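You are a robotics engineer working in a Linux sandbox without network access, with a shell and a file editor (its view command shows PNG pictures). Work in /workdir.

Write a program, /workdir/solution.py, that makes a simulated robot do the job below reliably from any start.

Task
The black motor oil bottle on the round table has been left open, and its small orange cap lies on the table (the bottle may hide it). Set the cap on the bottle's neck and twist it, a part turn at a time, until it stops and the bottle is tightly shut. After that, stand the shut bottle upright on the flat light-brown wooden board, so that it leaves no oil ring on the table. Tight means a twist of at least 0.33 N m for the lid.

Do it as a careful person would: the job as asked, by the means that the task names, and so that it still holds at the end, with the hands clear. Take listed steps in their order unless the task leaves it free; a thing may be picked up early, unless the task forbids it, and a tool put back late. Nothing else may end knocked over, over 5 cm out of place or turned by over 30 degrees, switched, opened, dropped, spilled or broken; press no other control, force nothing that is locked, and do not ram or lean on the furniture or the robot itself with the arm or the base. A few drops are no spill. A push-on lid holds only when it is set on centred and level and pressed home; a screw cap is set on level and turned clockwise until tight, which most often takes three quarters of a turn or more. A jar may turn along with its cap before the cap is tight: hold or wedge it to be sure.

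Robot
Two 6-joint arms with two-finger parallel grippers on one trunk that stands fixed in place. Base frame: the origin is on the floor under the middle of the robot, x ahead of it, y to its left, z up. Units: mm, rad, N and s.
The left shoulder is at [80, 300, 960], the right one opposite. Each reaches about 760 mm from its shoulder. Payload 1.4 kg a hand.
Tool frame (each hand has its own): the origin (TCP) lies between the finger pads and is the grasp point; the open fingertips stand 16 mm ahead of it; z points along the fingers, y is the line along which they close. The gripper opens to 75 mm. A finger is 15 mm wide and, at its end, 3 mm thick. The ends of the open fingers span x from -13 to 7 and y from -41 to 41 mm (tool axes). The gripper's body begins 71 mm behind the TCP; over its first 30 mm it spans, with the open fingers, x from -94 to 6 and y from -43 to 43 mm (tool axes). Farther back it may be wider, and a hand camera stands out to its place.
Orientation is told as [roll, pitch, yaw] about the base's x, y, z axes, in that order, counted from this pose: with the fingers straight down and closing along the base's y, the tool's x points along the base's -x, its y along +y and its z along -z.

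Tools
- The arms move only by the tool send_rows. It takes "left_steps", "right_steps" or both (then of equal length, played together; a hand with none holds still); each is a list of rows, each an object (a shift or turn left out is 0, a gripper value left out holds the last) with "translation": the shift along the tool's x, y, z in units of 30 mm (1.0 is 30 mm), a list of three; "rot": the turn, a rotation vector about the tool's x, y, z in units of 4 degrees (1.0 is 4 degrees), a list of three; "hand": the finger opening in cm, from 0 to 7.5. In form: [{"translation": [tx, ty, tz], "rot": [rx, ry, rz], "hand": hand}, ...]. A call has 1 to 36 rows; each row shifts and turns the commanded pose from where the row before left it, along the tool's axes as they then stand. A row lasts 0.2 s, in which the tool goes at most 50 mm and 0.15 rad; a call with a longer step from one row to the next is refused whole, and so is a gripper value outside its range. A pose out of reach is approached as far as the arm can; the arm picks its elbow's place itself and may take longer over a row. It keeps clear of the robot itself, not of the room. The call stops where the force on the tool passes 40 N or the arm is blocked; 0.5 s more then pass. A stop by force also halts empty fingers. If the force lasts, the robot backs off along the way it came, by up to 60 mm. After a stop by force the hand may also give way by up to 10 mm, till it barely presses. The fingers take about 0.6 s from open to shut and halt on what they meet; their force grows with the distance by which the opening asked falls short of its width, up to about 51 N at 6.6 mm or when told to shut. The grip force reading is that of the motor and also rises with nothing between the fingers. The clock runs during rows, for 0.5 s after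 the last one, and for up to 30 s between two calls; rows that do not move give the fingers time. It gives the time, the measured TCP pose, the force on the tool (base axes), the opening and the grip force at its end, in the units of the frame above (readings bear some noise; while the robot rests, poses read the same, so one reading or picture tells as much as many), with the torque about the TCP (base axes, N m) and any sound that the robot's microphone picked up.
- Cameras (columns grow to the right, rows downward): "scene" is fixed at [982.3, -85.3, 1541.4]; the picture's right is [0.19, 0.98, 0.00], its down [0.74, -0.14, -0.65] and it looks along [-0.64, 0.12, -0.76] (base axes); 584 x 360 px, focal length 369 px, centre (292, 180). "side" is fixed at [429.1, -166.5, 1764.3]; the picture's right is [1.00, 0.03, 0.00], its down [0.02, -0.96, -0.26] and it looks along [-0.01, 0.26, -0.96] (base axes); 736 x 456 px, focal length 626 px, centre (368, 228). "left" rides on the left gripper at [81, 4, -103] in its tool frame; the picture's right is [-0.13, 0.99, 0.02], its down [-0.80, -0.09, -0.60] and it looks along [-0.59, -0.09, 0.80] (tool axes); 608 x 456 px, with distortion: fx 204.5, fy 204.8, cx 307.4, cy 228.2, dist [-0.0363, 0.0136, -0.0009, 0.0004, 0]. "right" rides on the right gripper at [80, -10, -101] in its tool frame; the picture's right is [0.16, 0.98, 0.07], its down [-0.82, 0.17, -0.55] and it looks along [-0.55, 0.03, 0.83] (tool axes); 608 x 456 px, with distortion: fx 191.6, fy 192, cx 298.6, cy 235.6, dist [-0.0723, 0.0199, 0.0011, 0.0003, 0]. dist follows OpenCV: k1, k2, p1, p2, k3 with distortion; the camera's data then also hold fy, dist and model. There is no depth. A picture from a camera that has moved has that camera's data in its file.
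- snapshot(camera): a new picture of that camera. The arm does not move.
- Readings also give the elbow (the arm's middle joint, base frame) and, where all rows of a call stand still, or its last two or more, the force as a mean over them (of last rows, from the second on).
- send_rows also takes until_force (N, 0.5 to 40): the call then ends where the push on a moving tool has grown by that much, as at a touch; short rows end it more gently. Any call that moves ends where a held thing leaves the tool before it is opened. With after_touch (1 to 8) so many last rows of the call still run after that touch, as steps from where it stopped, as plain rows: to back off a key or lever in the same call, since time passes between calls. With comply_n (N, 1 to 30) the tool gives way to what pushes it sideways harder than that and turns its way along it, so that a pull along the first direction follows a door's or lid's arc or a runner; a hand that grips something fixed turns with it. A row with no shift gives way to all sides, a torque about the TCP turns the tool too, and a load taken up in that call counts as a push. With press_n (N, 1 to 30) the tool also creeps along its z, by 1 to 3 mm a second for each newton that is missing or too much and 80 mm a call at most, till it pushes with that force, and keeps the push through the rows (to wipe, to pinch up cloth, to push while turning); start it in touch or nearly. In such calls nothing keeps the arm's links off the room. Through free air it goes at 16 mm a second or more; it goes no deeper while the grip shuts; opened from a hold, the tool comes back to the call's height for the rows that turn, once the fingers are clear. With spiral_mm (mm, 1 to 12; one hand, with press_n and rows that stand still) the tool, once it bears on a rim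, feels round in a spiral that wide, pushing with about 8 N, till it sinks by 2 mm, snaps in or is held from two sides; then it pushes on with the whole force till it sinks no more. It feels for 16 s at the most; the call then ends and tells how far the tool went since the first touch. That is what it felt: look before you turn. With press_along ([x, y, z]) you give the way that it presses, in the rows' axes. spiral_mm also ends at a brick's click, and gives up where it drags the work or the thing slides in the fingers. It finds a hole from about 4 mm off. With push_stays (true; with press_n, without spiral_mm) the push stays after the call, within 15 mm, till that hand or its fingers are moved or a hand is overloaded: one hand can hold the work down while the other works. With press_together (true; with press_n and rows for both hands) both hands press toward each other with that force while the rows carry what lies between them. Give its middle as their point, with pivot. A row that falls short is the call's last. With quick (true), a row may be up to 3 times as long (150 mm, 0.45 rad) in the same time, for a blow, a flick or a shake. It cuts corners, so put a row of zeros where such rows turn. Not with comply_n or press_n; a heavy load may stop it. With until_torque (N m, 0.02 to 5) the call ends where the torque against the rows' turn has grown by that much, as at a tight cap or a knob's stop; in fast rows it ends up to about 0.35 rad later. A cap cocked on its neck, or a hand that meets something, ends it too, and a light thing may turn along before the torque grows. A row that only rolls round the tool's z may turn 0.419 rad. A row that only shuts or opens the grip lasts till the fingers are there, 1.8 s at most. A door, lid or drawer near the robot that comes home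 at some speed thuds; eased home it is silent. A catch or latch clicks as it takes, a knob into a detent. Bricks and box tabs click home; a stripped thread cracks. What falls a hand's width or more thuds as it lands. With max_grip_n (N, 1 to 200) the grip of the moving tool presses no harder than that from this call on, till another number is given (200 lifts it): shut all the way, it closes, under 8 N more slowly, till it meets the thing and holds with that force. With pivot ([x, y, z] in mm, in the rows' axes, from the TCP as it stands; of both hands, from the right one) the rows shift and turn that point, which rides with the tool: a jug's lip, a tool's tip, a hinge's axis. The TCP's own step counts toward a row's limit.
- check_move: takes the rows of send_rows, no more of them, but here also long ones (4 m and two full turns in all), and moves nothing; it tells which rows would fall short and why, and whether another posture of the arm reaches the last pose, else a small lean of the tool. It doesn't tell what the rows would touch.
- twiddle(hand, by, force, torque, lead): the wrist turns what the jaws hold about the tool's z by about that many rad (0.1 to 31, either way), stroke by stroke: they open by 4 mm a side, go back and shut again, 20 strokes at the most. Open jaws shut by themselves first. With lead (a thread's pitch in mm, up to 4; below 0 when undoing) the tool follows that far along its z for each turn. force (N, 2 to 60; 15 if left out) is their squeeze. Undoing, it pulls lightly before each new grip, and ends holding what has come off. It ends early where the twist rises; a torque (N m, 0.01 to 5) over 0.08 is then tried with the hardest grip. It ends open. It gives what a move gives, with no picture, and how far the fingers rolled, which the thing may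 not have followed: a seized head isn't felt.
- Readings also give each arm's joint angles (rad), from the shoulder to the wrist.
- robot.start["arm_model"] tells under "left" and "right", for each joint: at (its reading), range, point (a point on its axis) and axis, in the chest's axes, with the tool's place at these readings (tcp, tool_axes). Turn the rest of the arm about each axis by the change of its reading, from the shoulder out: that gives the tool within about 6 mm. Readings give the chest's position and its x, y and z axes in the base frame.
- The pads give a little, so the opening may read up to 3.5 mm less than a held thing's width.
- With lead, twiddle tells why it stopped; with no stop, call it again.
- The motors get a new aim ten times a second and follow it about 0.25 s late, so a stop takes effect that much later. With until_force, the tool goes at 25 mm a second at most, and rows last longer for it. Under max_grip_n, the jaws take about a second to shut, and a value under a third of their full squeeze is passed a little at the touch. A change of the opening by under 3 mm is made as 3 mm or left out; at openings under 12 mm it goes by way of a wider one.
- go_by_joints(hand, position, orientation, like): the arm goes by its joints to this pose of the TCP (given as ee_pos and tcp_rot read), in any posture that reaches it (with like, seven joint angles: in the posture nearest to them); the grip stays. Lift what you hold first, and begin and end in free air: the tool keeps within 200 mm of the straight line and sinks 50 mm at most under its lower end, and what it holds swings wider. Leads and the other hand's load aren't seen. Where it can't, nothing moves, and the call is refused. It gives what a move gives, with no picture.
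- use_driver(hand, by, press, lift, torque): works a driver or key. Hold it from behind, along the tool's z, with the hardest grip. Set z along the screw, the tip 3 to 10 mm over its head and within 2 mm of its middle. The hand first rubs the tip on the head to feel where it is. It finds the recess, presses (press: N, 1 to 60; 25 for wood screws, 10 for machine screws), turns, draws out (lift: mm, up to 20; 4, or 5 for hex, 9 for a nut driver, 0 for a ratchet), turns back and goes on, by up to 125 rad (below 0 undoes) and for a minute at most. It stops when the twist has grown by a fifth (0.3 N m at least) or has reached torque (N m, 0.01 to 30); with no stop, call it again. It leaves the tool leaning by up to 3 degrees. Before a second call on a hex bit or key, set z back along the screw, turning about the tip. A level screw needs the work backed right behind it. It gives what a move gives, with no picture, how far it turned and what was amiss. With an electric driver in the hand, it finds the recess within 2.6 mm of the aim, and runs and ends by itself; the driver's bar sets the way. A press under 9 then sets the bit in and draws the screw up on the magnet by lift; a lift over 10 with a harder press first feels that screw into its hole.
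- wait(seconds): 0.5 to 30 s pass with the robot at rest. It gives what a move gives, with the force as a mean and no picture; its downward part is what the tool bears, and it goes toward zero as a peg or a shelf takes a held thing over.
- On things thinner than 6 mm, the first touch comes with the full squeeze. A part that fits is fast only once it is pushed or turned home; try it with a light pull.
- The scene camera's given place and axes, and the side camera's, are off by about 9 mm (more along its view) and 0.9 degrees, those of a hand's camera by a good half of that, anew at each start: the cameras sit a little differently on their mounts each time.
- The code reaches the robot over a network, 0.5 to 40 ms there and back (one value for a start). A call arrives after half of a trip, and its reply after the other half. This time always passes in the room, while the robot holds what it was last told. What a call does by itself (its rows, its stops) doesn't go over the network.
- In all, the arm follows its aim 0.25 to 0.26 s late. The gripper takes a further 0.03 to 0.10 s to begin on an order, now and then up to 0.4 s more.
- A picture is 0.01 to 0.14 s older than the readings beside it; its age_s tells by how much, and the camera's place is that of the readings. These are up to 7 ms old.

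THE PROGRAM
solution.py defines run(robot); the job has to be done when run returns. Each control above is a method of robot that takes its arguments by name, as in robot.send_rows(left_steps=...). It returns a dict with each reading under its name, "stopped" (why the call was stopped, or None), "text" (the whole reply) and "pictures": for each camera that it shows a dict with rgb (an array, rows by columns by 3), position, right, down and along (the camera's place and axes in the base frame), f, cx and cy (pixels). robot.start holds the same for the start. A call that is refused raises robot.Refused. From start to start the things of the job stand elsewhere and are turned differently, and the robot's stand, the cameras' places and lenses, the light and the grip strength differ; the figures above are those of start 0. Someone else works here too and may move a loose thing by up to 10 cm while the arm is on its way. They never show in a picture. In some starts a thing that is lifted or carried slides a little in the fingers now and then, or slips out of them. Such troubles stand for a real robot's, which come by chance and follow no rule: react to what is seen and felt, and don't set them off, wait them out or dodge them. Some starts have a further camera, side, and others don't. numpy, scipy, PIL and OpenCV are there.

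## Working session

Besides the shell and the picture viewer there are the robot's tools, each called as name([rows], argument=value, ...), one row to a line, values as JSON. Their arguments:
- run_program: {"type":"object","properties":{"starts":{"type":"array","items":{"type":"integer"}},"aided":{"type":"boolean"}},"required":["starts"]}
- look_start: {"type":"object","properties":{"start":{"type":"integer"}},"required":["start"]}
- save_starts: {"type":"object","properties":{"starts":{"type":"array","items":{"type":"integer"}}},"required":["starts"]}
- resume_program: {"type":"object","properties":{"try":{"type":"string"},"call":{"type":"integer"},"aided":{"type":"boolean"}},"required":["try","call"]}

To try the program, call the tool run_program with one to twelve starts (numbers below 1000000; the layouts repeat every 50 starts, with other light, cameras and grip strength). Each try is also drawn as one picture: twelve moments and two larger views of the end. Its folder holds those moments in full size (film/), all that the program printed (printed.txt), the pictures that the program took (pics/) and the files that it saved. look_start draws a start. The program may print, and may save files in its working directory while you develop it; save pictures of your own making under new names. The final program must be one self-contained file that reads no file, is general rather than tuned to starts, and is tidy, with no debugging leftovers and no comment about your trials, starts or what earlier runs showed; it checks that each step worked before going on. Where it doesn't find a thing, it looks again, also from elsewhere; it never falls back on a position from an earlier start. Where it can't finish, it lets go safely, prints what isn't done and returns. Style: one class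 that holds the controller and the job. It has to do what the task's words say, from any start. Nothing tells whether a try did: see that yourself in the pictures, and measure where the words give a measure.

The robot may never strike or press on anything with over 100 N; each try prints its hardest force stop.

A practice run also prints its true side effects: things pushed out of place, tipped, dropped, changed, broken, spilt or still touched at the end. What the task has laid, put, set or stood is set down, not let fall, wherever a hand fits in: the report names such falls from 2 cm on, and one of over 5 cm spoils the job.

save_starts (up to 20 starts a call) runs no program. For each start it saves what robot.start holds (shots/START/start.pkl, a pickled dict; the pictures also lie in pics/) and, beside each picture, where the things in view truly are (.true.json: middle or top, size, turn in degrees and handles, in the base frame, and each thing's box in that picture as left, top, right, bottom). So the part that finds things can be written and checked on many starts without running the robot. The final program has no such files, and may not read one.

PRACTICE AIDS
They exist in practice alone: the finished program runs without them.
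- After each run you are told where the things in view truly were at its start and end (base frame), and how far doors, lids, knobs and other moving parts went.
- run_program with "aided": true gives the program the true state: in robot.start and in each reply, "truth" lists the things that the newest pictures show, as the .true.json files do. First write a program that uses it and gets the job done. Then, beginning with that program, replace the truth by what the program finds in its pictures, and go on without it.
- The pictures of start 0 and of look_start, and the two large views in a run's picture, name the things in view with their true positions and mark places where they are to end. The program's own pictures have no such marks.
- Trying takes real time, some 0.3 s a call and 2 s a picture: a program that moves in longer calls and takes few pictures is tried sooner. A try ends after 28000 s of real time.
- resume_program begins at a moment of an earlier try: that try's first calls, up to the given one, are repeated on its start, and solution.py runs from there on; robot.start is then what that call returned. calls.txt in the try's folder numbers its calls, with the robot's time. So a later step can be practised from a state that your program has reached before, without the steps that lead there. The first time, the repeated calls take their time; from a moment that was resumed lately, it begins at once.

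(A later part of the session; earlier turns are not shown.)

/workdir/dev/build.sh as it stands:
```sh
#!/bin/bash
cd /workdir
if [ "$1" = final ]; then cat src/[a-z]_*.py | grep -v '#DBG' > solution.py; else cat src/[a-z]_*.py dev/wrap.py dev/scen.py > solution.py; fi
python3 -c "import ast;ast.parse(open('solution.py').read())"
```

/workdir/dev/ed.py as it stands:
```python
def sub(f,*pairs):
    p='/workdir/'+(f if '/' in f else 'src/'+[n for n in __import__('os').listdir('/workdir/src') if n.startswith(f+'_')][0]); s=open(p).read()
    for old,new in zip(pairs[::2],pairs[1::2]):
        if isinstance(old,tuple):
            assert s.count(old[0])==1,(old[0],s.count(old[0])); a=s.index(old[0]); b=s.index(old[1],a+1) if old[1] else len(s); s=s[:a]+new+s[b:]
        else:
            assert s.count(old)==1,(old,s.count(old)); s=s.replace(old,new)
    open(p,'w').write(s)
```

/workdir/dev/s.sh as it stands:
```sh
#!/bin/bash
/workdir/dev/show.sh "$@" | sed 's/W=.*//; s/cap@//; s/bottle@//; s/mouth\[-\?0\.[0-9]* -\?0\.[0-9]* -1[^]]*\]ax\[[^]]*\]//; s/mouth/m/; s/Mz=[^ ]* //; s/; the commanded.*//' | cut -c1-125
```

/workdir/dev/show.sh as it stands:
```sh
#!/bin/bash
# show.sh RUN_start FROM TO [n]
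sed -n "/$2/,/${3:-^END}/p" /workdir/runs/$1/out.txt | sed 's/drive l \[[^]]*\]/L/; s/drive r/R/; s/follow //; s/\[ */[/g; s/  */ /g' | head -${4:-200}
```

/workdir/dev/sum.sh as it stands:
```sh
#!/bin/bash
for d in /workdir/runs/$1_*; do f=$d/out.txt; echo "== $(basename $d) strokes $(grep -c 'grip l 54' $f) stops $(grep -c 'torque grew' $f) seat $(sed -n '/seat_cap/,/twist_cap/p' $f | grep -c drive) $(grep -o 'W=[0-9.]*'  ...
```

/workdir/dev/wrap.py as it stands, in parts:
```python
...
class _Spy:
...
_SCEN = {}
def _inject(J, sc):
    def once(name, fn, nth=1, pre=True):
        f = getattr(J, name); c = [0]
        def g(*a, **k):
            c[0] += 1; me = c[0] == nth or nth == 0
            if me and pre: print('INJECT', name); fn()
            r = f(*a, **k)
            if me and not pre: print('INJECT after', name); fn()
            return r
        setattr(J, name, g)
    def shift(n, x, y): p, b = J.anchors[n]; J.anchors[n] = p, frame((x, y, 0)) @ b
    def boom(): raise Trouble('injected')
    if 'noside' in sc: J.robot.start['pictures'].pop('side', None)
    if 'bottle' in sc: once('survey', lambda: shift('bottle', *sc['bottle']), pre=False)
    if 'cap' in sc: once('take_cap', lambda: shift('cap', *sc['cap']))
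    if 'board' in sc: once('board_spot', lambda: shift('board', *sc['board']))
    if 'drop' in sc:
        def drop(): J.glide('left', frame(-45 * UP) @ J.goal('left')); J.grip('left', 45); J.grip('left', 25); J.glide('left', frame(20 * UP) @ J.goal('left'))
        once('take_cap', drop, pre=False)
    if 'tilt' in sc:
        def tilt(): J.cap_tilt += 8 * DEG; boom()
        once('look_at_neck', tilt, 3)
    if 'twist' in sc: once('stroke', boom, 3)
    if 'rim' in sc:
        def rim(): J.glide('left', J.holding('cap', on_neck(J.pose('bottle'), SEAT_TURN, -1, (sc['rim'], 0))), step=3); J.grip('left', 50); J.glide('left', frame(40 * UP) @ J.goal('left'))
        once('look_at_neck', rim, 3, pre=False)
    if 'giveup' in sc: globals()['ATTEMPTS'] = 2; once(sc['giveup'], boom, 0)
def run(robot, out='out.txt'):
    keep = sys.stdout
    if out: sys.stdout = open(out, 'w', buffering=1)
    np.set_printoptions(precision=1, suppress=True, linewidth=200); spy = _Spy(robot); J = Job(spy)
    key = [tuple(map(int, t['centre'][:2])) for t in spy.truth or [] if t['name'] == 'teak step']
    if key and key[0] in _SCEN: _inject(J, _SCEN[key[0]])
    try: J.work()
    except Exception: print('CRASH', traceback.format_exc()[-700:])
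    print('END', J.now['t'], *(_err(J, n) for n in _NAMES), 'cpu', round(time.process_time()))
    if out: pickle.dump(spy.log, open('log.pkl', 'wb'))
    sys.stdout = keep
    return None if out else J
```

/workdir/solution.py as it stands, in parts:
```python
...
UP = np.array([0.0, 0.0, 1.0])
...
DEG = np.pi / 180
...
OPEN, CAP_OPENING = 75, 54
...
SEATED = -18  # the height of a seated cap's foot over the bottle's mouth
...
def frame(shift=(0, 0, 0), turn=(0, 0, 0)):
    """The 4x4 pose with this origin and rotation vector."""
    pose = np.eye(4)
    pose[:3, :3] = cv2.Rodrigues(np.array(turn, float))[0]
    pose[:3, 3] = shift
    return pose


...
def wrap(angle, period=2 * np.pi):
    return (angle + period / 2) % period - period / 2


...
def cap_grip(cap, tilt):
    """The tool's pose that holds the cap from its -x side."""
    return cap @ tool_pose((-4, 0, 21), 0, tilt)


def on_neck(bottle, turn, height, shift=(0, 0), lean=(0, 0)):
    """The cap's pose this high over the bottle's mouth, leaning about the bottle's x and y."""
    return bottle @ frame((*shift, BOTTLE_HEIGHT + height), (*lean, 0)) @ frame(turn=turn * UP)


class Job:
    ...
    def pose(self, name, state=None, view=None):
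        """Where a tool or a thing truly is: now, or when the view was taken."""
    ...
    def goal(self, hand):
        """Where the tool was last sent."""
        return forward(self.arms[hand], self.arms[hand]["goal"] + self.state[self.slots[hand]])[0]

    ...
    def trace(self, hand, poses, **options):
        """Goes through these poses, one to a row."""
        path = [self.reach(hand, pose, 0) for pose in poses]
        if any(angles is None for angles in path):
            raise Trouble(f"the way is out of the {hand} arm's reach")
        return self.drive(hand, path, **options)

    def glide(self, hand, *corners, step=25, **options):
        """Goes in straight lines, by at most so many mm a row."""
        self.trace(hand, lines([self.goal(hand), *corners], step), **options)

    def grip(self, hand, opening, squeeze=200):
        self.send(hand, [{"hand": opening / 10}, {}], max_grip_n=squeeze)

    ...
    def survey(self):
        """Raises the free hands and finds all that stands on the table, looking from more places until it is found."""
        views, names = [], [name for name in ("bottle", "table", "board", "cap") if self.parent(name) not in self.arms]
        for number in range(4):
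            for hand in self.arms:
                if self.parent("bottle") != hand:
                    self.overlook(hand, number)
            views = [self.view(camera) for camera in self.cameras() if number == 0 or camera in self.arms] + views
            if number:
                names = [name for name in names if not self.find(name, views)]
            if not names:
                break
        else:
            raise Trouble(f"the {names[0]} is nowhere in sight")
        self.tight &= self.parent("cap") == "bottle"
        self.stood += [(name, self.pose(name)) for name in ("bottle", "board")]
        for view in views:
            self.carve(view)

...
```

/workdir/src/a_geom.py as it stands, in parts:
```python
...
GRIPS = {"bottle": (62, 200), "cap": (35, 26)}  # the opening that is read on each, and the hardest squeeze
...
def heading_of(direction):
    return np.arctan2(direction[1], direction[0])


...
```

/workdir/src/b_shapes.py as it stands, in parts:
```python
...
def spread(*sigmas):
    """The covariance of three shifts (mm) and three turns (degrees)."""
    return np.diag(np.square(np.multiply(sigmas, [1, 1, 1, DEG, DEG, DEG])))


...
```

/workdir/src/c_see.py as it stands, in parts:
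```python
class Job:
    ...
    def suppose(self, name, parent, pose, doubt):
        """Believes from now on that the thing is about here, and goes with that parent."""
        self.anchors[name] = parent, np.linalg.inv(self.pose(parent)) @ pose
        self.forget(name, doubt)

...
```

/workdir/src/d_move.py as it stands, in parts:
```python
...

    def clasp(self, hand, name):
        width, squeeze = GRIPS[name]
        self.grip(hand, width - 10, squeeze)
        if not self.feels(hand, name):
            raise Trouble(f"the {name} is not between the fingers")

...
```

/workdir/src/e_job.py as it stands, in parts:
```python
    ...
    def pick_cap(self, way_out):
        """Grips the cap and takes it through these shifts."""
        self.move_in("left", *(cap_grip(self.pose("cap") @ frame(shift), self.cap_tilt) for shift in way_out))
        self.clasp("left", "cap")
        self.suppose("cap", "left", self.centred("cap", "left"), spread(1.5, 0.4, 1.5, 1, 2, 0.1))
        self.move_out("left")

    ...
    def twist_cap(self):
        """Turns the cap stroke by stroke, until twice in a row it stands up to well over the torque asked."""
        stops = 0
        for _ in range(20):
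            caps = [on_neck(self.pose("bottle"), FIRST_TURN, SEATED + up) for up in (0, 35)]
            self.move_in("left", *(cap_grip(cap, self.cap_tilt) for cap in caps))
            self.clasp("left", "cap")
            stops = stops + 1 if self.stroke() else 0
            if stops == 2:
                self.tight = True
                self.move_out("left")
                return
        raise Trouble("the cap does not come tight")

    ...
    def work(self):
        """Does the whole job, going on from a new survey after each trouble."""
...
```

```bash
cd /workdir/dev; python3 - <<'E'
from ed import sub
sub('e','Raises the free hands and finds all that stands on the table, looking from more places until it is found.','Raises the free hands and finds all that is not held, looking from more places until it is found.') 
sub('dev/wrap.py',"    if 'giveup' in sc","""    if 'measure' in sc:
        def measure():
            m = on_neck(J.pose('bottle'), 0, 0); up = J.goal('left')
            J.glide('left', cap_grip(on_neck(J.pose('bottle'), -76 * DEG, SEATED), J.cap_tilt), step=8); J.grip('left', 25, 40)
            t = np.linalg.inv(m) @ J.pose('left')
            for a in (0, 2, 4, 6, 8, 10, 4, 0, -2, -4, -6, -8, -10, -12, -15, -18):
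                J.trace('left', [m @ frame(turn=-a * DEG * UP) @ t] * 4)
                y = {t['name']: t.get('yaw') for t in J.robot.truth}
                print('MEAS', a, J.now['left_moment'][2], J.now['right_moment'][2], y['lid'] - y['motor oil bottle'])
            J.grip('left', CAP_OPENING); J.glide('left', up); raise KeyError('measured')
        once('twist_cap', measure, pre=False)
    if 'giveup' in sc""")
E
./build.sh final; awk 'length>120{print FNR": "$0}' ../solution.py
python3 replay.py 027_start111; diff <(head -60 replay.txt) <(head -60 ../runs/027_start111/out.txt) | head; wc -l replay.txt
cat > scen.py <<'E'
_SCEN.update({(611,-46): dict(noside=1, measure=1),   # 1
 (612,-6): dict(noside=1, measure=1),  # 6
 (582,-87): dict(noside=1, measure=1),  # 35
 (542,-36): dict(giveup='set_bottle'),  # 15
})
E
./build.sh
```

```text
1063:         self.suppose("bottle", "top", frame(bottle[:3, 3], heading_of(bottle[:3, 0]) * UP), spread(3, 3, 3, 0.1, 0.1, 2))
43,47c43,60
< #41 t=79 seat_cap
<  42 drive l [ 480   91 1003] d[-151.1  290.1   21. ] cap@[ 333  372 1009]y-84t7 e[-5  9  2]
<  43 follow le cap 0.97 cap@[ 333  372 1009]y-84t7 e[-6  9  3] 
<  43 follow le bottle 0.88 bottle@[480  80 845]y-152t1 e[-1  9 -2]+2 
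< DIVERGED 44
---
> INJECT seat_cap
> Trouble: injected.
> #41 t=79 free_hands
47 replay.txt
```

run_program(starts=[201,206,235,215], aided=true)

```text
start 201: the program ran to its end; ended at 272 s after 132 calls; force stops 0; side effects: table oil is still touched; picture: runs/028_start201/film.png
truly, at the start (base frame, mm): motor oil bottle middle [492.0, 33.0, 836.0], turned -160.0 degrees; teak step middle [611.0, -46.0, 737.0], turned 46.0 degrees; lid middle [625.0, 140.0, 735.0], turned -95.0 degrees; rag bundle middle [702.0, 356.0, 807.0]; rag box middle [714.0, 309.0, 784.0], turned -84.0 degrees; trash bag roll middle [724.0, 265.0, 796.0], turned -84.0 degrees; red caulk gun rod middle [755.0, 79.0, 754.0], slid to -0.0 (shut 0.0, open 160.0)
truly, at the end (base frame, mm): motor oil bottle middle [494.0, 33.0, 836.0], turned -160.0 degrees; teak step middle [611.0, -46.0, 737.0], turned 46.0 degrees; lid middle [494.0, 33.0, 940.0], turned -27.0 degrees; red caulk gun rod middle [755.0, 79.0, 754.0], slid to -0.0 (shut 0.0, open 160.0); chuck key middle [782.0, -67.0, 732.0], turned 156.0 degrees; red caulk gun trigger middle [800.0, -30.0, 754.0], turned to -0.0 degrees (shut 0.0, open 24.0); trash bag roll middle [724.0, 265.0, 796.0], turned -84.0 degrees; rag box middle [714.0, 309.0, 784.0], turned -84.0 degrees; red caulk gun middle [879.0, -47.0, 754.0], turned -32.0 degrees; rag bundle middle [702.0, 356.0, 807.0]; service leaflet middle [818.0, -170.0, 725.0], its own corners [[741.0, -75.0, 725.0], [703.0, -210.0, 725.0], [896.0, -264.0, 725.0], [934.0, -130.0, 725.0]], 100% lying open
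truly, parts that move: red caulk gun rod slides from 0 (shut) to 160 (open) mm: -0 at the start, -0 to -0 on the way, -0 at the end; red caulk gun trigger turns from 0 (shut) to 24 (open) degrees: -0 at the start, -0 to -0 on the way, -0 at the end

start 206: the program ran to its end; ended at 273 s after 133 calls; force stops 0; side effects: table oil is still touched; picture: runs/028_start206/film.png
truly, at the start (base frame, mm): motor oil bottle middle [502.0, 73.0, 847.0], turned -108.0 degrees; teak step middle [612.0, -6.0, 748.0], turned 49.0 degrees; lid middle [598.0, 179.0, 746.0], turned 3.0 degrees; rag bundle middle [678.0, 400.0, 818.0]; trash bag roll middle [709.0, 307.0, 812.0], turned -81.0 degrees; rag box middle [696.0, 354.0, 799.0], turned -81.0 degrees; red caulk gun rod middle [748.0, 127.0, 765.0], slid to -0.0 (shut 0.0, open 160.0)
truly, at the end (base frame, mm): motor oil bottle middle [497.0, 77.0, 847.0], turned -106.0 degrees; teak step middle [612.0, -6.0, 748.0], turned 49.0 degrees; lid middle [497.0, 77.0, 951.0], turned 120.0 degrees; red caulk gun rod middle [748.0, 127.0, 765.0], slid to -0.0 (shut 0.0, open 160.0); trash bag roll middle [709.0, 307.0, 812.0], turned -81.0 degrees; red caulk gun trigger middle [799.0, 20.0, 765.0], turned to -0.0 degrees (shut 0.0, open 24.0); chuck key middle [784.0, -18.0, 743.0], turned 159.0 degrees; rag box middle [696.0, 354.0, 799.0], turned -81.0 degrees; red caulk gun middle [880.0, 7.0, 765.0], turned -29.0 degrees; rag bundle middle [678.0, 400.0, 818.0]; service leaflet middle [825.0, -118.0, 736.0], its own corners [[743.0, -28.0, 736.0], [712.0, -164.0, 736.0], [907.0, -209.0, 736.0], [938.0, -72.0, 735.0]], 100% lying open
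truly, parts that move: red caulk gun rod slides from 0 (shut) to 160 (open) mm: -0 at the start, -0 to -0 on the way, -0 at the end; red caulk gun trigger turns from 0 (shut) to 24 (open) degrees: -0 at the start, -0 to -0 on the way, -0 at the end

start 235: the program ran to its end; ended at 289 s after 142 calls; force stops 0; side effects: table oil is still touched; picture: runs/028_start235/film.png
truly, at the start (base frame, mm): motor oil bottle middle [456.0, -8.0, 835.0], turned -10.0 degrees; teak step middle [582.0, -87.0, 736.0], turned 46.0 degrees; rag bundle middle [673.0, 315.0, 807.0]; rag box middle [686.0, 268.0, 784.0], turned -84.0 degrees; lid middle [594.0, 95.0, 735.0], turned -96.0 degrees; trash bag roll middle [695.0, 223.0, 796.0], turned -84.0 degrees; chuck key middle [754.0, -108.0, 732.0], turned 156.0 degrees; service leaflet middle [790.0, -211.0, 724.0], its own corners [[713.0, -116.0, 724.0], [674.0, -251.0, 724.0], [867.0, -306.0, 724.0], [905.0, -171.0, 724.0]], 100% lying open; red caulk gun rod middle [726.0, 38.0, 754.0], slid to -0.0 (shut 0.0, open 160.0)
truly, at the end (base frame, mm): motor oil bottle middle [463.0, -9.0, 836.0], turned 40.0 degrees; teak step middle [582.0, -87.0, 736.0], turned 46.0 degrees; lid middle [463.0, -9.0, 940.0], turned -6.0 degrees; red caulk gun rod middle [726.0, 38.0, 754.0], slid to -0.0 (shut 0.0, open 160.0); chuck key middle [754.0, -108.0, 732.0], turned 156.0 degrees; red caulk gun trigger middle [771.0, -71.0, 754.0], turned to -0.0 degrees (shut 0.0, open 24.0); trash bag roll middle [695.0, 223.0, 796.0], turned -84.0 degrees; rag box middle [686.0, 268.0, 784.0], turned -84.0 degrees; red caulk gun middle [851.0, -88.0, 754.0], turned -32.0 degrees; rag bundle middle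 [673.0, 315.0, 807.0]; service leaflet middle [790.0, -211.0, 724.0], its own corners [[713.0, -116.0, 724.0], [674.0, -251.0, 724.0], [867.0, -306.0, 724.0], [905.0, -171.0, 724.0]], 100% lying open
truly, parts that move: red caulk gun rod slides from 0 (shut) to 160 (open) mm: -0 at the start, -0 to -0 on the way, -0 at the end; red caulk gun trigger turns from 0 (shut) to 24 (open) degrees: -0 at the start, -0 to -0 on the way, -0 at the end

start 215: the program ran to its end; ended at 109 s after 63 calls; force stops 0; side effects: none; picture: runs/028_start215/film.png
truly, at the start (base frame, mm): motor oil bottle middle [426.0, 72.0, 838.0], turned 45.0 degrees; teak step middle [542.0, -36.0, 739.0], turned 45.0 degrees; lid middle [539.0, 149.0, 737.0], turned -92.0 degrees; rag bundle middle [636.0, 365.0, 809.0]; trash bag roll middle [660.0, 269.0, 804.0], turned -85.0 degrees; rag box middle [651.0, 318.0, 790.0], turned -85.0 degrees; red caulk gun rod middle [687.0, 87.0, 756.0], slid to -0.0 (shut 0.0, open 160.0); service leaflet middle [748.0, -162.0, 727.0], its own corners [[672.0, -67.0, 727.0], [632.0, -201.0, 727.0], [823.0, -258.0, 727.0], [864.0, -124.0, 726.0]], 100% lying open; chuck key middle [713.0, -59.0, 734.0], turned 155.0 degrees
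truly, at the end (base frame, mm): motor oil bottle middle [423.0, 74.0, 838.0], turned 46.0 degrees; teak step middle [542.0, -36.0, 739.0], turned 45.0 degrees; rag bundle middle [636.0, 365.0, 809.0]; rag box middle [651.0, 318.0, 790.0], turned -85.0 degrees; trash bag roll middle [660.0, 269.0, 804.0], turned -85.0 degrees; lid middle [539.0, 149.0, 737.0], turned -92.0 degrees
truly, parts that move: red caulk gun rod slides from 0 (shut) to 160 (open) mm: -0 at the start, -0 to -0 on the way, -0 at the end; red caulk gun trigger turns from 0 (shut) to 24 (open) degrees: -0 at the start, -0 to -0 on the way, -0 at the end
```

```bash
cd /workdir/runs; paste <(grep MEAS 028_start201/out.txt) <(grep MEAS 028_start206/out.txt) <(grep MEAS 028_start235/out.txt) | column -t; tail -3 028_start215/out.txt
```

```text
 63 drive r [ 350 -290 1025] d[-1.2 -0.5  0.4] 
Not done: set the cap on the neck, twist it tight, stand the bottle on the board
END 108.8 bottle@[423  74 838]y46t0 e[ 3 -2  4]-1 cap@[539 149 737]y-92t0 e[ 5 -4  3] board@[542 -36 739]y45t0 e[ 3 -6  1]-1 cpu 31bash: column: command not found
```

```bash
cd /workdir/runs; paste <(grep MEAS 028_start201/out.txt) <(grep MEAS 028_start206/out.txt) <(grep MEAS 028_start235/out.txt)
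```

```text
MEAS 0 -0.02 -0.05 118.0	MEAS 0 -0.03 0.05 212.0	MEAS 0 0.01 0.07 -61.0
MEAS 2 0.36 -0.18 117.0	MEAS 2 0.43 -0.33 212.0	MEAS 2 0.46 -0.25 -61.0
MEAS 4 0.63 -0.38 116.0	MEAS 4 0.61 -0.38 212.0	MEAS 4 0.55 -0.33 -62.0
MEAS 6 0.69 -0.52 114.0	MEAS 6 0.64 -0.42 210.0	MEAS 6 0.64 -0.42 -63.0
MEAS 8 0.6 -0.37 112.0	MEAS 8 0.62 -0.41 209.0	MEAS 8 0.67 -0.44 -65.0
MEAS 10 0.6 -0.42 110.0	MEAS 10 0.65 -0.35 207.0	MEAS 10 0.68 -0.46 -67.0
MEAS 4 -0.46 0.33 112.0	MEAS 4 -0.3 0.18 207.0	MEAS 4 -0.41 0.3 -66.0
MEAS 0 -0.68 0.54 114.0	MEAS 0 -0.59 0.37 208.0	MEAS 0 -0.63 0.4 -65.0
MEAS -2 -0.67 0.54 116.0	MEAS -2 -0.55 0.34 210.0	MEAS -2 -0.64 0.4 -63.0
MEAS -4 -0.61 0.55 118.0	MEAS -4 -0.64 0.46 211.0	MEAS -4 -0.62 0.44 -61.0
MEAS -6 -0.56 0.41 120.0	MEAS -6 -0.57 0.33 213.0	MEAS -6 -0.52 0.29 -59.0
MEAS -8 -0.51 0.42 122.0	MEAS -8 -0.52 0.36 215.0	MEAS -8 -0.51 0.42 -57.0
MEAS -10 -0.5 0.39 125.0	MEAS -10 -0.49 0.43 217.0	MEAS -10 -0.4 0.3 -55.0
MEAS -12 -0.39 0.31 126.0	MEAS -12 -0.5 0.3 219.0	MEAS -12 -0.43 0.22 -52.0
MEAS -15 -0.35 0.29 130.0	MEAS -15 -0.41 0.26 223.0	MEAS -15 -0.35 0.18 -49.0
MEAS -18 -0.28 0.2 133.0	MEAS -18 -0.28 0.22 226.0	MEAS -18 -0.25 0.14 -46.0
```

```bash
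cd /workdir/dev; for f in ../runs/02[4-8]_*/out.txt; do grep -m1 'grip l 25' $f | grep -o 'g=.*'; done | sort | sed -n '1p;2p;$p' | tr '\n' ' '; python3 - <<'E'
from ed import sub
sub('d','''    def clasp(self, hand, name):
        width, squeeze = GRIPS[name]
        self.grip(hand, width - 10, squeeze)
''','''    def clasp(self, hand, name, harder=0):
        """Grips the thing, and makes sure of it."""
        width, squeeze = GRIPS[name]
        self.grip(hand, width - 10, squeeze + harder)
''')
sub('e','''        for _ in range(20):
''','''        for count in range(20):
''','''            self.clasp("left", "cap")
            stops =''','''            self.clasp("left", "cap", harder=0 if count < 8 else 12)  # by then the pads may be slipping
            stops =''',
'''        self.suppose("bottle", "top", frame(bottle[:3, 3], heading_of(bottle[:3, 0]) * UP), spread(3, 3, 3, 0.1, 0.1, 2))
''','''        standing = frame(bottle[:3, 3], heading_of(bottle[:3, 0]) * UP)
        self.suppose("bottle", "top", standing, spread(3, 3, 3, 0.1, 0.1, 2))
''')
sub('dev/wrap.py',"    try: J.work()","    if _SCEN.get('noside') and round(robot.start['left_ee_pos'][0] * 10) % 2: print('INJECT noside'); _inject(J, dict(noside=1))\n    try: J.work()")
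E
echo "_SCEN.update(noside=1)" > scen.py; ./build.sh
```

```text
g=21.4 g=21.4 g=27.4 
```

run_program(starts=[51700,62305,73412,84519,95623,106728,117832,128937,131102,142209,153314,164438])

```text
start 51700: the program ran to its end; ended at 463 s after 238 calls; force stops 0; side effects: none; picture: runs/029_start51700/film.png
truly, at the start (base frame, mm): motor oil bottle middle [493.0, -6.0, 840.0], turned -46.0 degrees; teak step middle [593.0, -83.0, 741.0], turned 47.0 degrees; rag bundle middle [673.0, 320.0, 812.0]; rag box middle [691.0, 274.0, 795.0], turned -83.0 degrees; lid middle [588.0, 87.0, 740.0], turned -95.0 degrees; trash bag roll middle [702.0, 224.0, 809.0], turned -83.0 degrees; chuck key middle [765.0, -101.0, 737.0], turned 157.0 degrees; service leaflet middle [802.0, -203.0, 729.0], its own corners [[724.0, -110.0, 729.0], [688.0, -245.0, 729.0], [881.0, -297.0, 729.0], [917.0, -162.0, 729.0]], 100% lying open; red caulk gun rod middle [735.0, 45.0, 759.0], slid to -0.0 (shut 0.0, open 160.0)
truly, at the end (base frame, mm): motor oil bottle middle [590.0, -83.0, 865.0], turned 47.0 degrees; teak step middle [593.0, -83.0, 741.0], turned 47.0 degrees; lid middle [590.0, -83.0, 969.0], turned -12.0 degrees; rag bundle middle [673.0, 320.0, 812.0]
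truly, parts that move: red caulk gun rod slides from 0 (shut) to 160 (open) mm: -0 at the start, -0 to -0 on the way, 0 at the end; red caulk gun trigger turns from 0 (shut) to 24 (open) degrees: -0 at the start, -0 to -0 on the way, -0 at the end

start 62305: the program ran to its end; ended at 351 s after 164 calls; force stops 0; side effects: none; picture: runs/029_start62305/film.png
truly, at the start (base frame, mm): motor oil bottle middle [440.0, 145.0, 846.0], turned -45.0 degrees; teak step middle [592.0, -8.0, 747.0], turned 51.0 degrees; lid middle [572.0, 163.0, 745.0], turned -28.0 degrees; rag bundle middle [644.0, 401.0, 817.0]; trash bag roll middle [676.0, 310.0, 809.0], turned -78.0 degrees; rag box middle [662.0, 355.0, 796.0], turned -79.0 degrees; red caulk gun rod middle [724.0, 130.0, 764.0], slid to -0.0 (shut 0.0, open 160.0)
truly, at the end (base frame, mm): motor oil bottle middle [590.0, -8.0, 871.0], turned 53.0 degrees; teak step middle [592.0, -8.0, 747.0], turned 51.0 degrees; lid middle [590.0, -8.0, 975.0], turned 55.0 degrees; rag bundle middle [644.0, 401.0, 817.0]; rag box middle [662.0, 355.0, 796.0], turned -79.0 degrees; trash bag roll middle [676.0, 310.0, 809.0], turned -78.0 degrees
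truly, parts that move: red caulk gun rod slides from 0 (shut) to 160 (open) mm: -0 at the start, -0 to -0 on the way, 0 at the end; red caulk gun trigger turns from 0 (shut) to 24 (open) degrees: -0 at the start, -0 to -0 on the way, -0 at the end

start 73412: the program ran to its end; ended at 542 s after 257 calls; force stops 0; side effects: none; picture: runs/029_start73412/film.png
truly, at the start (base frame, mm): motor oil bottle middle [552.0, 146.0, 846.0], turned -34.0 degrees; teak step middle [580.0, -77.0, 747.0], turned -55.0 degrees; lid middle [628.0, 82.0, 746.0], turned -4.0 degrees; rag bundle middle [736.0, 308.0, 818.0]; rag box middle [746.0, 260.0, 795.0], turned -88.0 degrees; trash bag roll middle [752.0, 214.0, 807.0], turned -88.0 degrees
truly, at the end (base frame, mm): motor oil bottle middle [575.0, -79.0, 871.0], turned -35.0 degrees; teak step middle [580.0, -77.0, 747.0], turned -55.0 degrees; lid middle [575.0, -79.0, 975.0], turned 6.0 degrees
truly, parts that move: red caulk gun rod slides from 0 (shut) to 160 (open) mm: -0 at the start, -0 to 0.1 on the way, 0.1 at the end; red caulk gun trigger turns from 0 (shut) to 24 (open) degrees: -0 at the start, -0 to -0 on the way, -0 at the end

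start 84519: the program ran to its end; ended at 570 s after 268 calls; force stops 0; side effects: none; picture: runs/029_start84519/film.png
truly, at the start (base frame, mm): motor oil bottle middle [481.0, 28.0, 833.0], turned 26.0 degrees; teak step middle [558.0, -112.0, 734.0], turned 119.0 degrees; rag bundle middle [748.0, 254.0, 804.0]; lid middle [620.0, 42.0, 732.0], turned -29.0 degrees; rag box middle [753.0, 206.0, 779.0], turned -92.0 degrees; trash bag roll middle [756.0, 161.0, 791.0], turned -92.0 degrees; chuck key middle [768.0, -176.0, 729.0], turned 148.0 degrees; service leaflet middle [790.0, -283.0, 722.0], its own corners [[726.0, -178.0, 722.0], [670.0, -306.0, 722.0], [853.0, -387.0, 722.0], [909.0, -259.0, 721.0]], 100% lying open; red caulk gun trigger middle [789.0, -140.0, 751.0], turned to -0.0 degrees (shut 0.0, open 24.0)
truly, at the end (base frame, mm): motor oil bottle middle [556.0, -110.0, 858.0], turned -39.0 degrees; teak step middle [558.0, -112.0, 734.0], turned 119.0 degrees; lid middle [556.0, -110.0, 962.0], turned -28.0 degrees
truly, parts that move: red caulk gun trigger turns from 0 (shut) to 24 (open) degrees: -0 at the start, -0 to -0 on the way, -0 at the end; red caulk gun rod slides from 0 (shut) to 160 (open) mm: -0 at the start, -0 to -0 on the way, -0 at the end

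start 95623: the program ran to its end; ended at 373 s after 177 calls; force stops 0; side effects: none; picture: runs/029_start95623/film.png
truly, at the start (base frame, mm): motor oil bottle middle [412.0, 30.0, 837.0], turned -107.0 degrees; teak step middle [526.0, -106.0, 738.0], turned 41.0 degrees; rag bundle middle [654.0, 286.0, 809.0]; rag box middle [663.0, 238.0, 786.0], turned -89.0 degrees; trash bag roll middle [668.0, 191.0, 799.0], turned -89.0 degrees; lid middle [544.0, 63.0, 737.0], turned -16.0 degrees; service leaflet middle [720.0, -249.0, 726.0], its own corners [[653.0, -147.0, 726.0], [602.0, -277.0, 726.0], [788.0, -351.0, 726.0], [839.0, -220.0, 726.0]], 100% lying open; chuck key middle [694.0, -143.0, 734.0], turned 151.0 degrees; red caulk gun trigger middle [715.0, -108.0, 756.0], turned to -0.0 degrees (shut 0.0, open 24.0); red caulk gun rod middle [681.0, 5.0, 756.0], slid to -0.0 (shut 0.0, open 160.0); red caulk gun middle [793.0, -133.0, 756.0], turned -37.0 degrees
truly, at the end (base frame, mm): motor oil bottle middle [526.0, -107.0, 862.0], turned -140.0 degrees; teak step middle [526.0, -106.0, 738.0], turned 41.0 degrees; lid middle [526.0, -107.0, 966.0], turned 63.0 degrees; rag bundle middle [654.0, 286.0, 809.0]; rag box middle [663.0, 238.0, 786.0], turned -89.0 degrees; trash bag roll middle [668.0, 191.0, 799.0], turned -89.0 degrees
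truly, parts that move: red caulk gun trigger turns from 0 (shut) to 24 (open) degrees: -0 at the start, -0 to -0 on the way, -0 at the end; red caulk gun rod slides from 0 (shut) to 160 (open) mm: -0 at the start, -0 to 0.1 on the way, 0.1 at the end

start 106728: the program ran to its end; ended at 362 s after 170 calls; force stops 0; side effects: none; picture: runs/029_start106728/film.png
truly, at the start (base frame, mm): motor oil bottle middle [506.0, 49.0, 840.0], turned -31.0 degrees; teak step middle [609.0, -39.0, 741.0], turned 46.0 degrees; lid middle [600.0, 131.0, 740.0], turned -77.0 degrees; rag bundle middle [696.0, 364.0, 812.0]; rag box middle [711.0, 317.0, 791.0], turned -84.0 degrees; trash bag roll middle [721.0, 270.0, 804.0], turned -83.0 degrees; red caulk gun rod middle [752.0, 88.0, 759.0], slid to -0.0 (shut 0.0, open 160.0)
truly, at the end (base frame, mm): motor oil bottle middle [610.0, -38.0, 865.0], turned 48.0 degrees; teak step middle [609.0, -39.0, 741.0], turned 46.0 degrees; lid middle [610.0, -38.0, 969.0], turned 5.0 degrees; rag bundle middle [696.0, 364.0, 812.0]
truly, parts that move: red caulk gun rod slides from 0 (shut) to 160 (open) mm: -0 at the start, -0 to -0 on the way, 0 at the end; red caulk gun trigger turns from 0 (shut) to 24 (open) degrees: -0 at the start, -0 to -0 on the way, -0 at the end

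start 117832: the program ran to its end; ended at 325 s after 151 calls; force stops 0; side effects: none; picture: runs/029_start117832/film.png
truly, at the start (base frame, mm): motor oil bottle middle [553.0, 36.0, 839.0], turned 166.0 degrees; teak step middle [622.0, -109.0, 740.0], turned 41.0 degrees; rag bundle middle [748.0, 284.0, 811.0]; lid middle [651.0, 72.0, 739.0], turned -52.0 degrees; rag box middle [757.0, 236.0, 789.0], turned -89.0 degrees; trash bag roll middle [763.0, 189.0, 802.0], turned -89.0 degrees; chuck key middle [791.0, -145.0, 736.0], turned 151.0 degrees
truly, at the end (base frame, mm): motor oil bottle middle [618.0, -108.0, 864.0], turned -139.0 degrees; teak step middle [622.0, -109.0, 740.0], turned 41.0 degrees; lid middle [618.0, -108.0, 968.0], turned 29.0 degrees
truly, parts that move: red caulk gun rod slides from 0 (shut) to 160 (open) mm: -0 at the start, -0 to -0 on the way, -0 at the end; red caulk gun trigger turns from 0 (shut) to 24 (open) degrees: -0 at the start, -0 to -0 on the way, -0 at the end

start 128937: the program ran to its end; ended at 328 s after 159 calls; force stops 0; side effects: none; picture: runs/029_start128937/film.png
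truly, at the start (base frame, mm): motor oil bottle middle [443.0, 10.0, 839.0], turned 21.0 degrees; teak step middle [533.0, -95.0, 740.0], turned 44.0 degrees; rag bundle middle [636.0, 304.0, 811.0]; rag box middle [649.0, 257.0, 789.0], turned -86.0 degrees; trash bag roll middle [657.0, 210.0, 802.0], turned -86.0 degrees; lid middle [546.0, 78.0, 739.0], turned -42.0 degrees; service leaflet middle [736.0, -225.0, 728.0], its own corners [[662.0, -128.0, 728.0], [619.0, -261.0, 728.0], [809.0, -323.0, 728.0], [852.0, -190.0, 728.0]], 100% lying open; chuck key middle [703.0, -121.0, 736.0], turned 154.0 degrees; red caulk gun trigger middle [722.0, -85.0, 758.0], turned to -0.0 degrees (shut 0.0, open 24.0); red caulk gun rod middle [681.0, 26.0, 758.0], slid to -0.0 (shut 0.0, open 160.0)
truly, at the end (base frame, mm): motor oil bottle middle [532.0, -93.0, 864.0], turned 44.0 degrees; teak step middle [533.0, -95.0, 740.0], turned 44.0 degrees; lid middle [532.0, -93.0, 968.0], turned 43.0 degrees; rag bundle middle [636.0, 304.0, 811.0]; rag box middle [649.0, 257.0, 789.0], turned -86.0 degrees; trash bag roll middle [657.0, 210.0, 802.0], turned -86.0 degrees
truly, parts that move: red caulk gun trigger turns from 0 (shut) to 24 (open) degrees: -0 at the start, -0 to -0 on the way, -0 at the end; red caulk gun rod slides from 0 (shut) to 160 (open) mm: -0 at the start, -0 to 0.1 on the way, 0.1 at the end

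start 131102: the program ran to its end; ended at 362 s after 174 calls; force stops 0; side effects: none; picture: runs/029_start131102/film.png
truly, at the start (base frame, mm): motor oil bottle middle [549.0, 144.0, 849.0], turned -13.0 degrees; teak step middle [604.0, -86.0, 750.0], turned 40.0 degrees; lid middle [637.0, 96.0, 748.0], turned -6.0 degrees; rag bundle middle [732.0, 304.0, 821.0]; rag box middle [744.0, 257.0, 804.0], turned -90.0 degrees; trash bag roll middle [749.0, 205.0, 818.0], turned -90.0 degrees; service leaflet middle [797.0, -231.0, 738.0], its own corners [[731.0, -128.0, 738.0], [679.0, -258.0, 738.0], [864.0, -333.0, 738.0], [916.0, -203.0, 738.0]], 100% lying open; chuck key middle [772.0, -124.0, 745.0], turned 150.0 degrees
truly, at the end (base frame, mm): motor oil bottle middle [603.0, -85.0, 874.0], turned 40.0 degrees; teak step middle [604.0, -86.0, 750.0], turned 40.0 degrees; lid middle [603.0, -85.0, 978.0], turned 70.0 degrees
truly, parts that move: red caulk gun rod slides from 0 (shut) to 160 (open) mm: -0 at the start, -0 to -0 on the way, -0 at the end; red caulk gun trigger turns from 0 (shut) to 24 (open) degrees: -0 at the start, -0 to -0 on the way, -0 at the end

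start 142209: the program ran to its end; ended at 422 s after 193 calls; force stops 0; side effects: none; picture: runs/029_start142209/film.png
truly, at the start (base frame, mm): motor oil bottle middle [551.0, 73.0, 843.0], turned 95.0 degrees; teak step middle [632.0, -42.0, 744.0], turned 46.0 degrees; lid middle [647.0, 127.0, 742.0], turned -43.0 degrees; rag bundle middle [718.0, 361.0, 815.0]; rag box middle [734.0, 315.0, 795.0], turned -84.0 degrees; trash bag roll middle [744.0, 267.0, 808.0], turned -83.0 degrees
truly, at the end (base frame, mm): motor oil bottle middle [631.0, -43.0, 868.0], turned 46.0 degrees; teak step middle [632.0, -42.0, 744.0], turned 46.0 degrees; lid middle [631.0, -43.0, 972.0], turned 36.0 degrees; rag bundle middle [718.0, 361.0, 815.0]
truly, parts that move: red caulk gun rod slides from 0 (shut) to 160 (open) mm: -0 at the start, -0 to 0.4 on the way, 0.4 at the end; red caulk gun trigger turns from 0 (shut) to 24 (open) degrees: -0 at the start, -0 to -0 on the way, -0 at the end

start 153314: the program ran to its end; ended at 350 s after 165 calls; force stops 0; side effects: none; picture: runs/029_start153314/film.png
truly, at the start (base frame, mm): motor oil bottle middle [525.0, 54.0, 843.0], turned 24.0 degrees; teak step middle [633.0, -111.0, 744.0], turned 42.0 degrees; rag bundle middle [750.0, 284.0, 815.0]; lid middle [641.0, 65.0, 742.0], turned -10.0 degrees; rag box middle [762.0, 237.0, 796.0], turned -88.0 degrees; trash bag roll middle [768.0, 187.0, 809.0], turned -88.0 degrees
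truly, at the end (base frame, mm): motor oil bottle middle [634.0, -113.0, 868.0], turned 41.0 degrees; teak step middle [633.0, -111.0, 744.0], turned 42.0 degrees; lid middle [634.0, -113.0, 972.0], turned 66.0 degrees
truly, parts that move: red caulk gun rod slides from 0 (shut) to 160 (open) mm: -0 at the start, -0 to -0 on the way, -0 at the end; red caulk gun trigger turns from 0 (shut) to 24 (open) degrees: -0 at the start, -0 to -0 on the way, -0 at the end

start 164438: the program ran to its end; ended at 318 s after 148 calls; force stops 0; side effects: none; picture: runs/029_start164438/film.png
truly, at the start (base frame, mm): motor oil bottle middle [472.0, 189.0, 834.0], turned -103.0 degrees; teak step middle [584.0, -34.0, 735.0], turned 51.0 degrees; rag bundle middle [634.0, 374.0, 806.0]; lid middle [562.0, 141.0, 733.0], turned -60.0 degrees; rag box middle [655.0, 329.0, 788.0], turned -79.0 degrees; trash bag roll middle [670.0, 280.0, 802.0], turned -79.0 degrees; red caulk gun rod middle [716.0, 104.0, 752.0], slid to -0.0 (shut 0.0, open 160.0)
truly, at the end (base frame, mm): motor oil bottle middle [584.0, -34.0, 859.0], turned -128.0 degrees; teak step middle [584.0, -34.0, 735.0], turned 51.0 degrees; lid middle [584.0, -34.0, 963.0], turned 19.0 degrees; rag bundle middle [634.0, 374.0, 806.0]; rag box middle [655.0, 329.0, 788.0], turned -79.0 degrees; trash bag roll middle [670.0, 280.0, 802.0], turned -79.0 degrees
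truly, parts that move: red caulk gun rod slides from 0 (shut) to 160 (open) mm: -0 at the start, -0 to -0 on the way, -0 at the end; red caulk gun trigger turns from 0 (shut) to 24 (open) degrees: -0 at the start, -0 to -0 on the way, -0 at the end
```

```bash
cd /workdir/dev; ./sum.sh 029 | grep -v '^The bottle' | sed 's/; the commanded.*//; s/^END \([0-9.]*\).*/\1/'
```

```text
== 029_start106728 strokes 9 stops 2 seat 14 W=5.8
362.4
== 029_start117832 strokes 9 stops 2 seat 14 W=5.9
INJECT noside
325.0
== 029_start128937 strokes 9 stops 2 seat 14 W=5.6
327.8
== 029_start131102 strokes 9 stops 2 seat 14 W=5.3
INJECT noside
361.7
== 029_start142209 strokes 11 stops 2 seat 40 W=5.6
INJECT noside
Trouble: the cap is not seen at the left hand.
Trouble: a place is out of the left arm's reach.
421.7
== 029_start153314 strokes 9 stops 2 seat 16 W=5.7
INJECT noside
350.1
== 029_start164438 strokes 9 stops 2 seat 12 W=5.6
INJECT noside
318.1
== 029_start51700 strokes 9 stops 2 seat 14 W=5.5
Trouble: the left arm stopped in row 1 (left hand): the held thing left the tool
Trouble: the left arm fell short.
Trouble: the left arm fell short.
462.8
== 029_start62305 strokes 9 stops 2 seat 14 W=5.5
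INJECT noside
351.2
== 029_start73412 strokes 9 stops 2 seat 12 W=5.9
Trouble: the left arm stopped in row 1 (left hand): the held thing left the tool
Trouble: the left arm stopped in row 3 (left hand): the held thing left the tool
542.3
== 029_start84519 strokes 9 stops 2 seat 14 W=5.8
Trouble: the right arm stopped in row 11 (right hand): the held thing left the tool
Trouble: the right arm stopped in row 13 (right hand): the held thing left the tool
Trouble: the right arm stopped in row 13 (right hand): the held thing left the tool
570.2
== 029_start95623 strokes 9 stops 2 seat 14 W=5.1
INJECT noside
Trouble: the right arm stopped in row 10 (right hand): the held thing left the tool
372.5
```

```bash
cd /workdir && ls && ls runs | tail -20 && cat dev/build.sh dev/s.sh dev/sum.sh && wc -l src/*.py
```

```text
dev
pics
runs
shots
solution.py
src
start0
027_start108
027_start110
027_start111
027_start115
028_start201
028_start206
028_start215
028_start235
029_start106728
029_start117832
029_start128937
029_start131102
029_start142209
029_start153314
029_start164438
029_start51700
029_start62305
029_start73412
029_start84519
029_start95623
#!/bin/bash
cd /workdir
if [ "$1" = final ]; then cat src/[a-z]_*.py | grep -v '#DBG' > solution.py; else cat src/[a-z]_*.py dev/wrap.py dev/scen.py > solution.py; fi
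python3 -c "import ast;ast.parse(open('solution.py').read())"
#!/bin/bash
/workdir/dev/show.sh "$@" | sed 's/W=.*//; s/cap@//; s/bottle@//; s/mouth\[-\?0\.[0-9]* -\?0\.[0-9]* -1[^]]*\]ax\[[^]]*\]//; s/mouth/m/; s/Mz=[^ ]* //; s/; the commanded.*//' | cut -c1-125
#!/bin/bash
for d in /workdir/runs/$1_*; do f=$d/out.txt; echo "== $(basename $d) strokes $(grep -c 'grip l 54' $f) stops $(grep -c 'torque grew' $f) seat $(sed -n '/seat_cap/,/twist_cap/p' $f | grep -c drive) $(grep -o 'W=[0-9.]*' $f | tail -1)"; grep -E '^Trouble|^INJ|^Not|^The|CRASH|Error' $f | grep -v 'torque grew' | cut -c1-170; grep ^END $f | sed 's/\[ */[/g; s/  */ /g'; done
  240 src/a_geom.py
  227 src/b_shapes.py
  260 src/c_see.py
  150 src/d_move.py
  453 src/e_job.py
 1330 total
```

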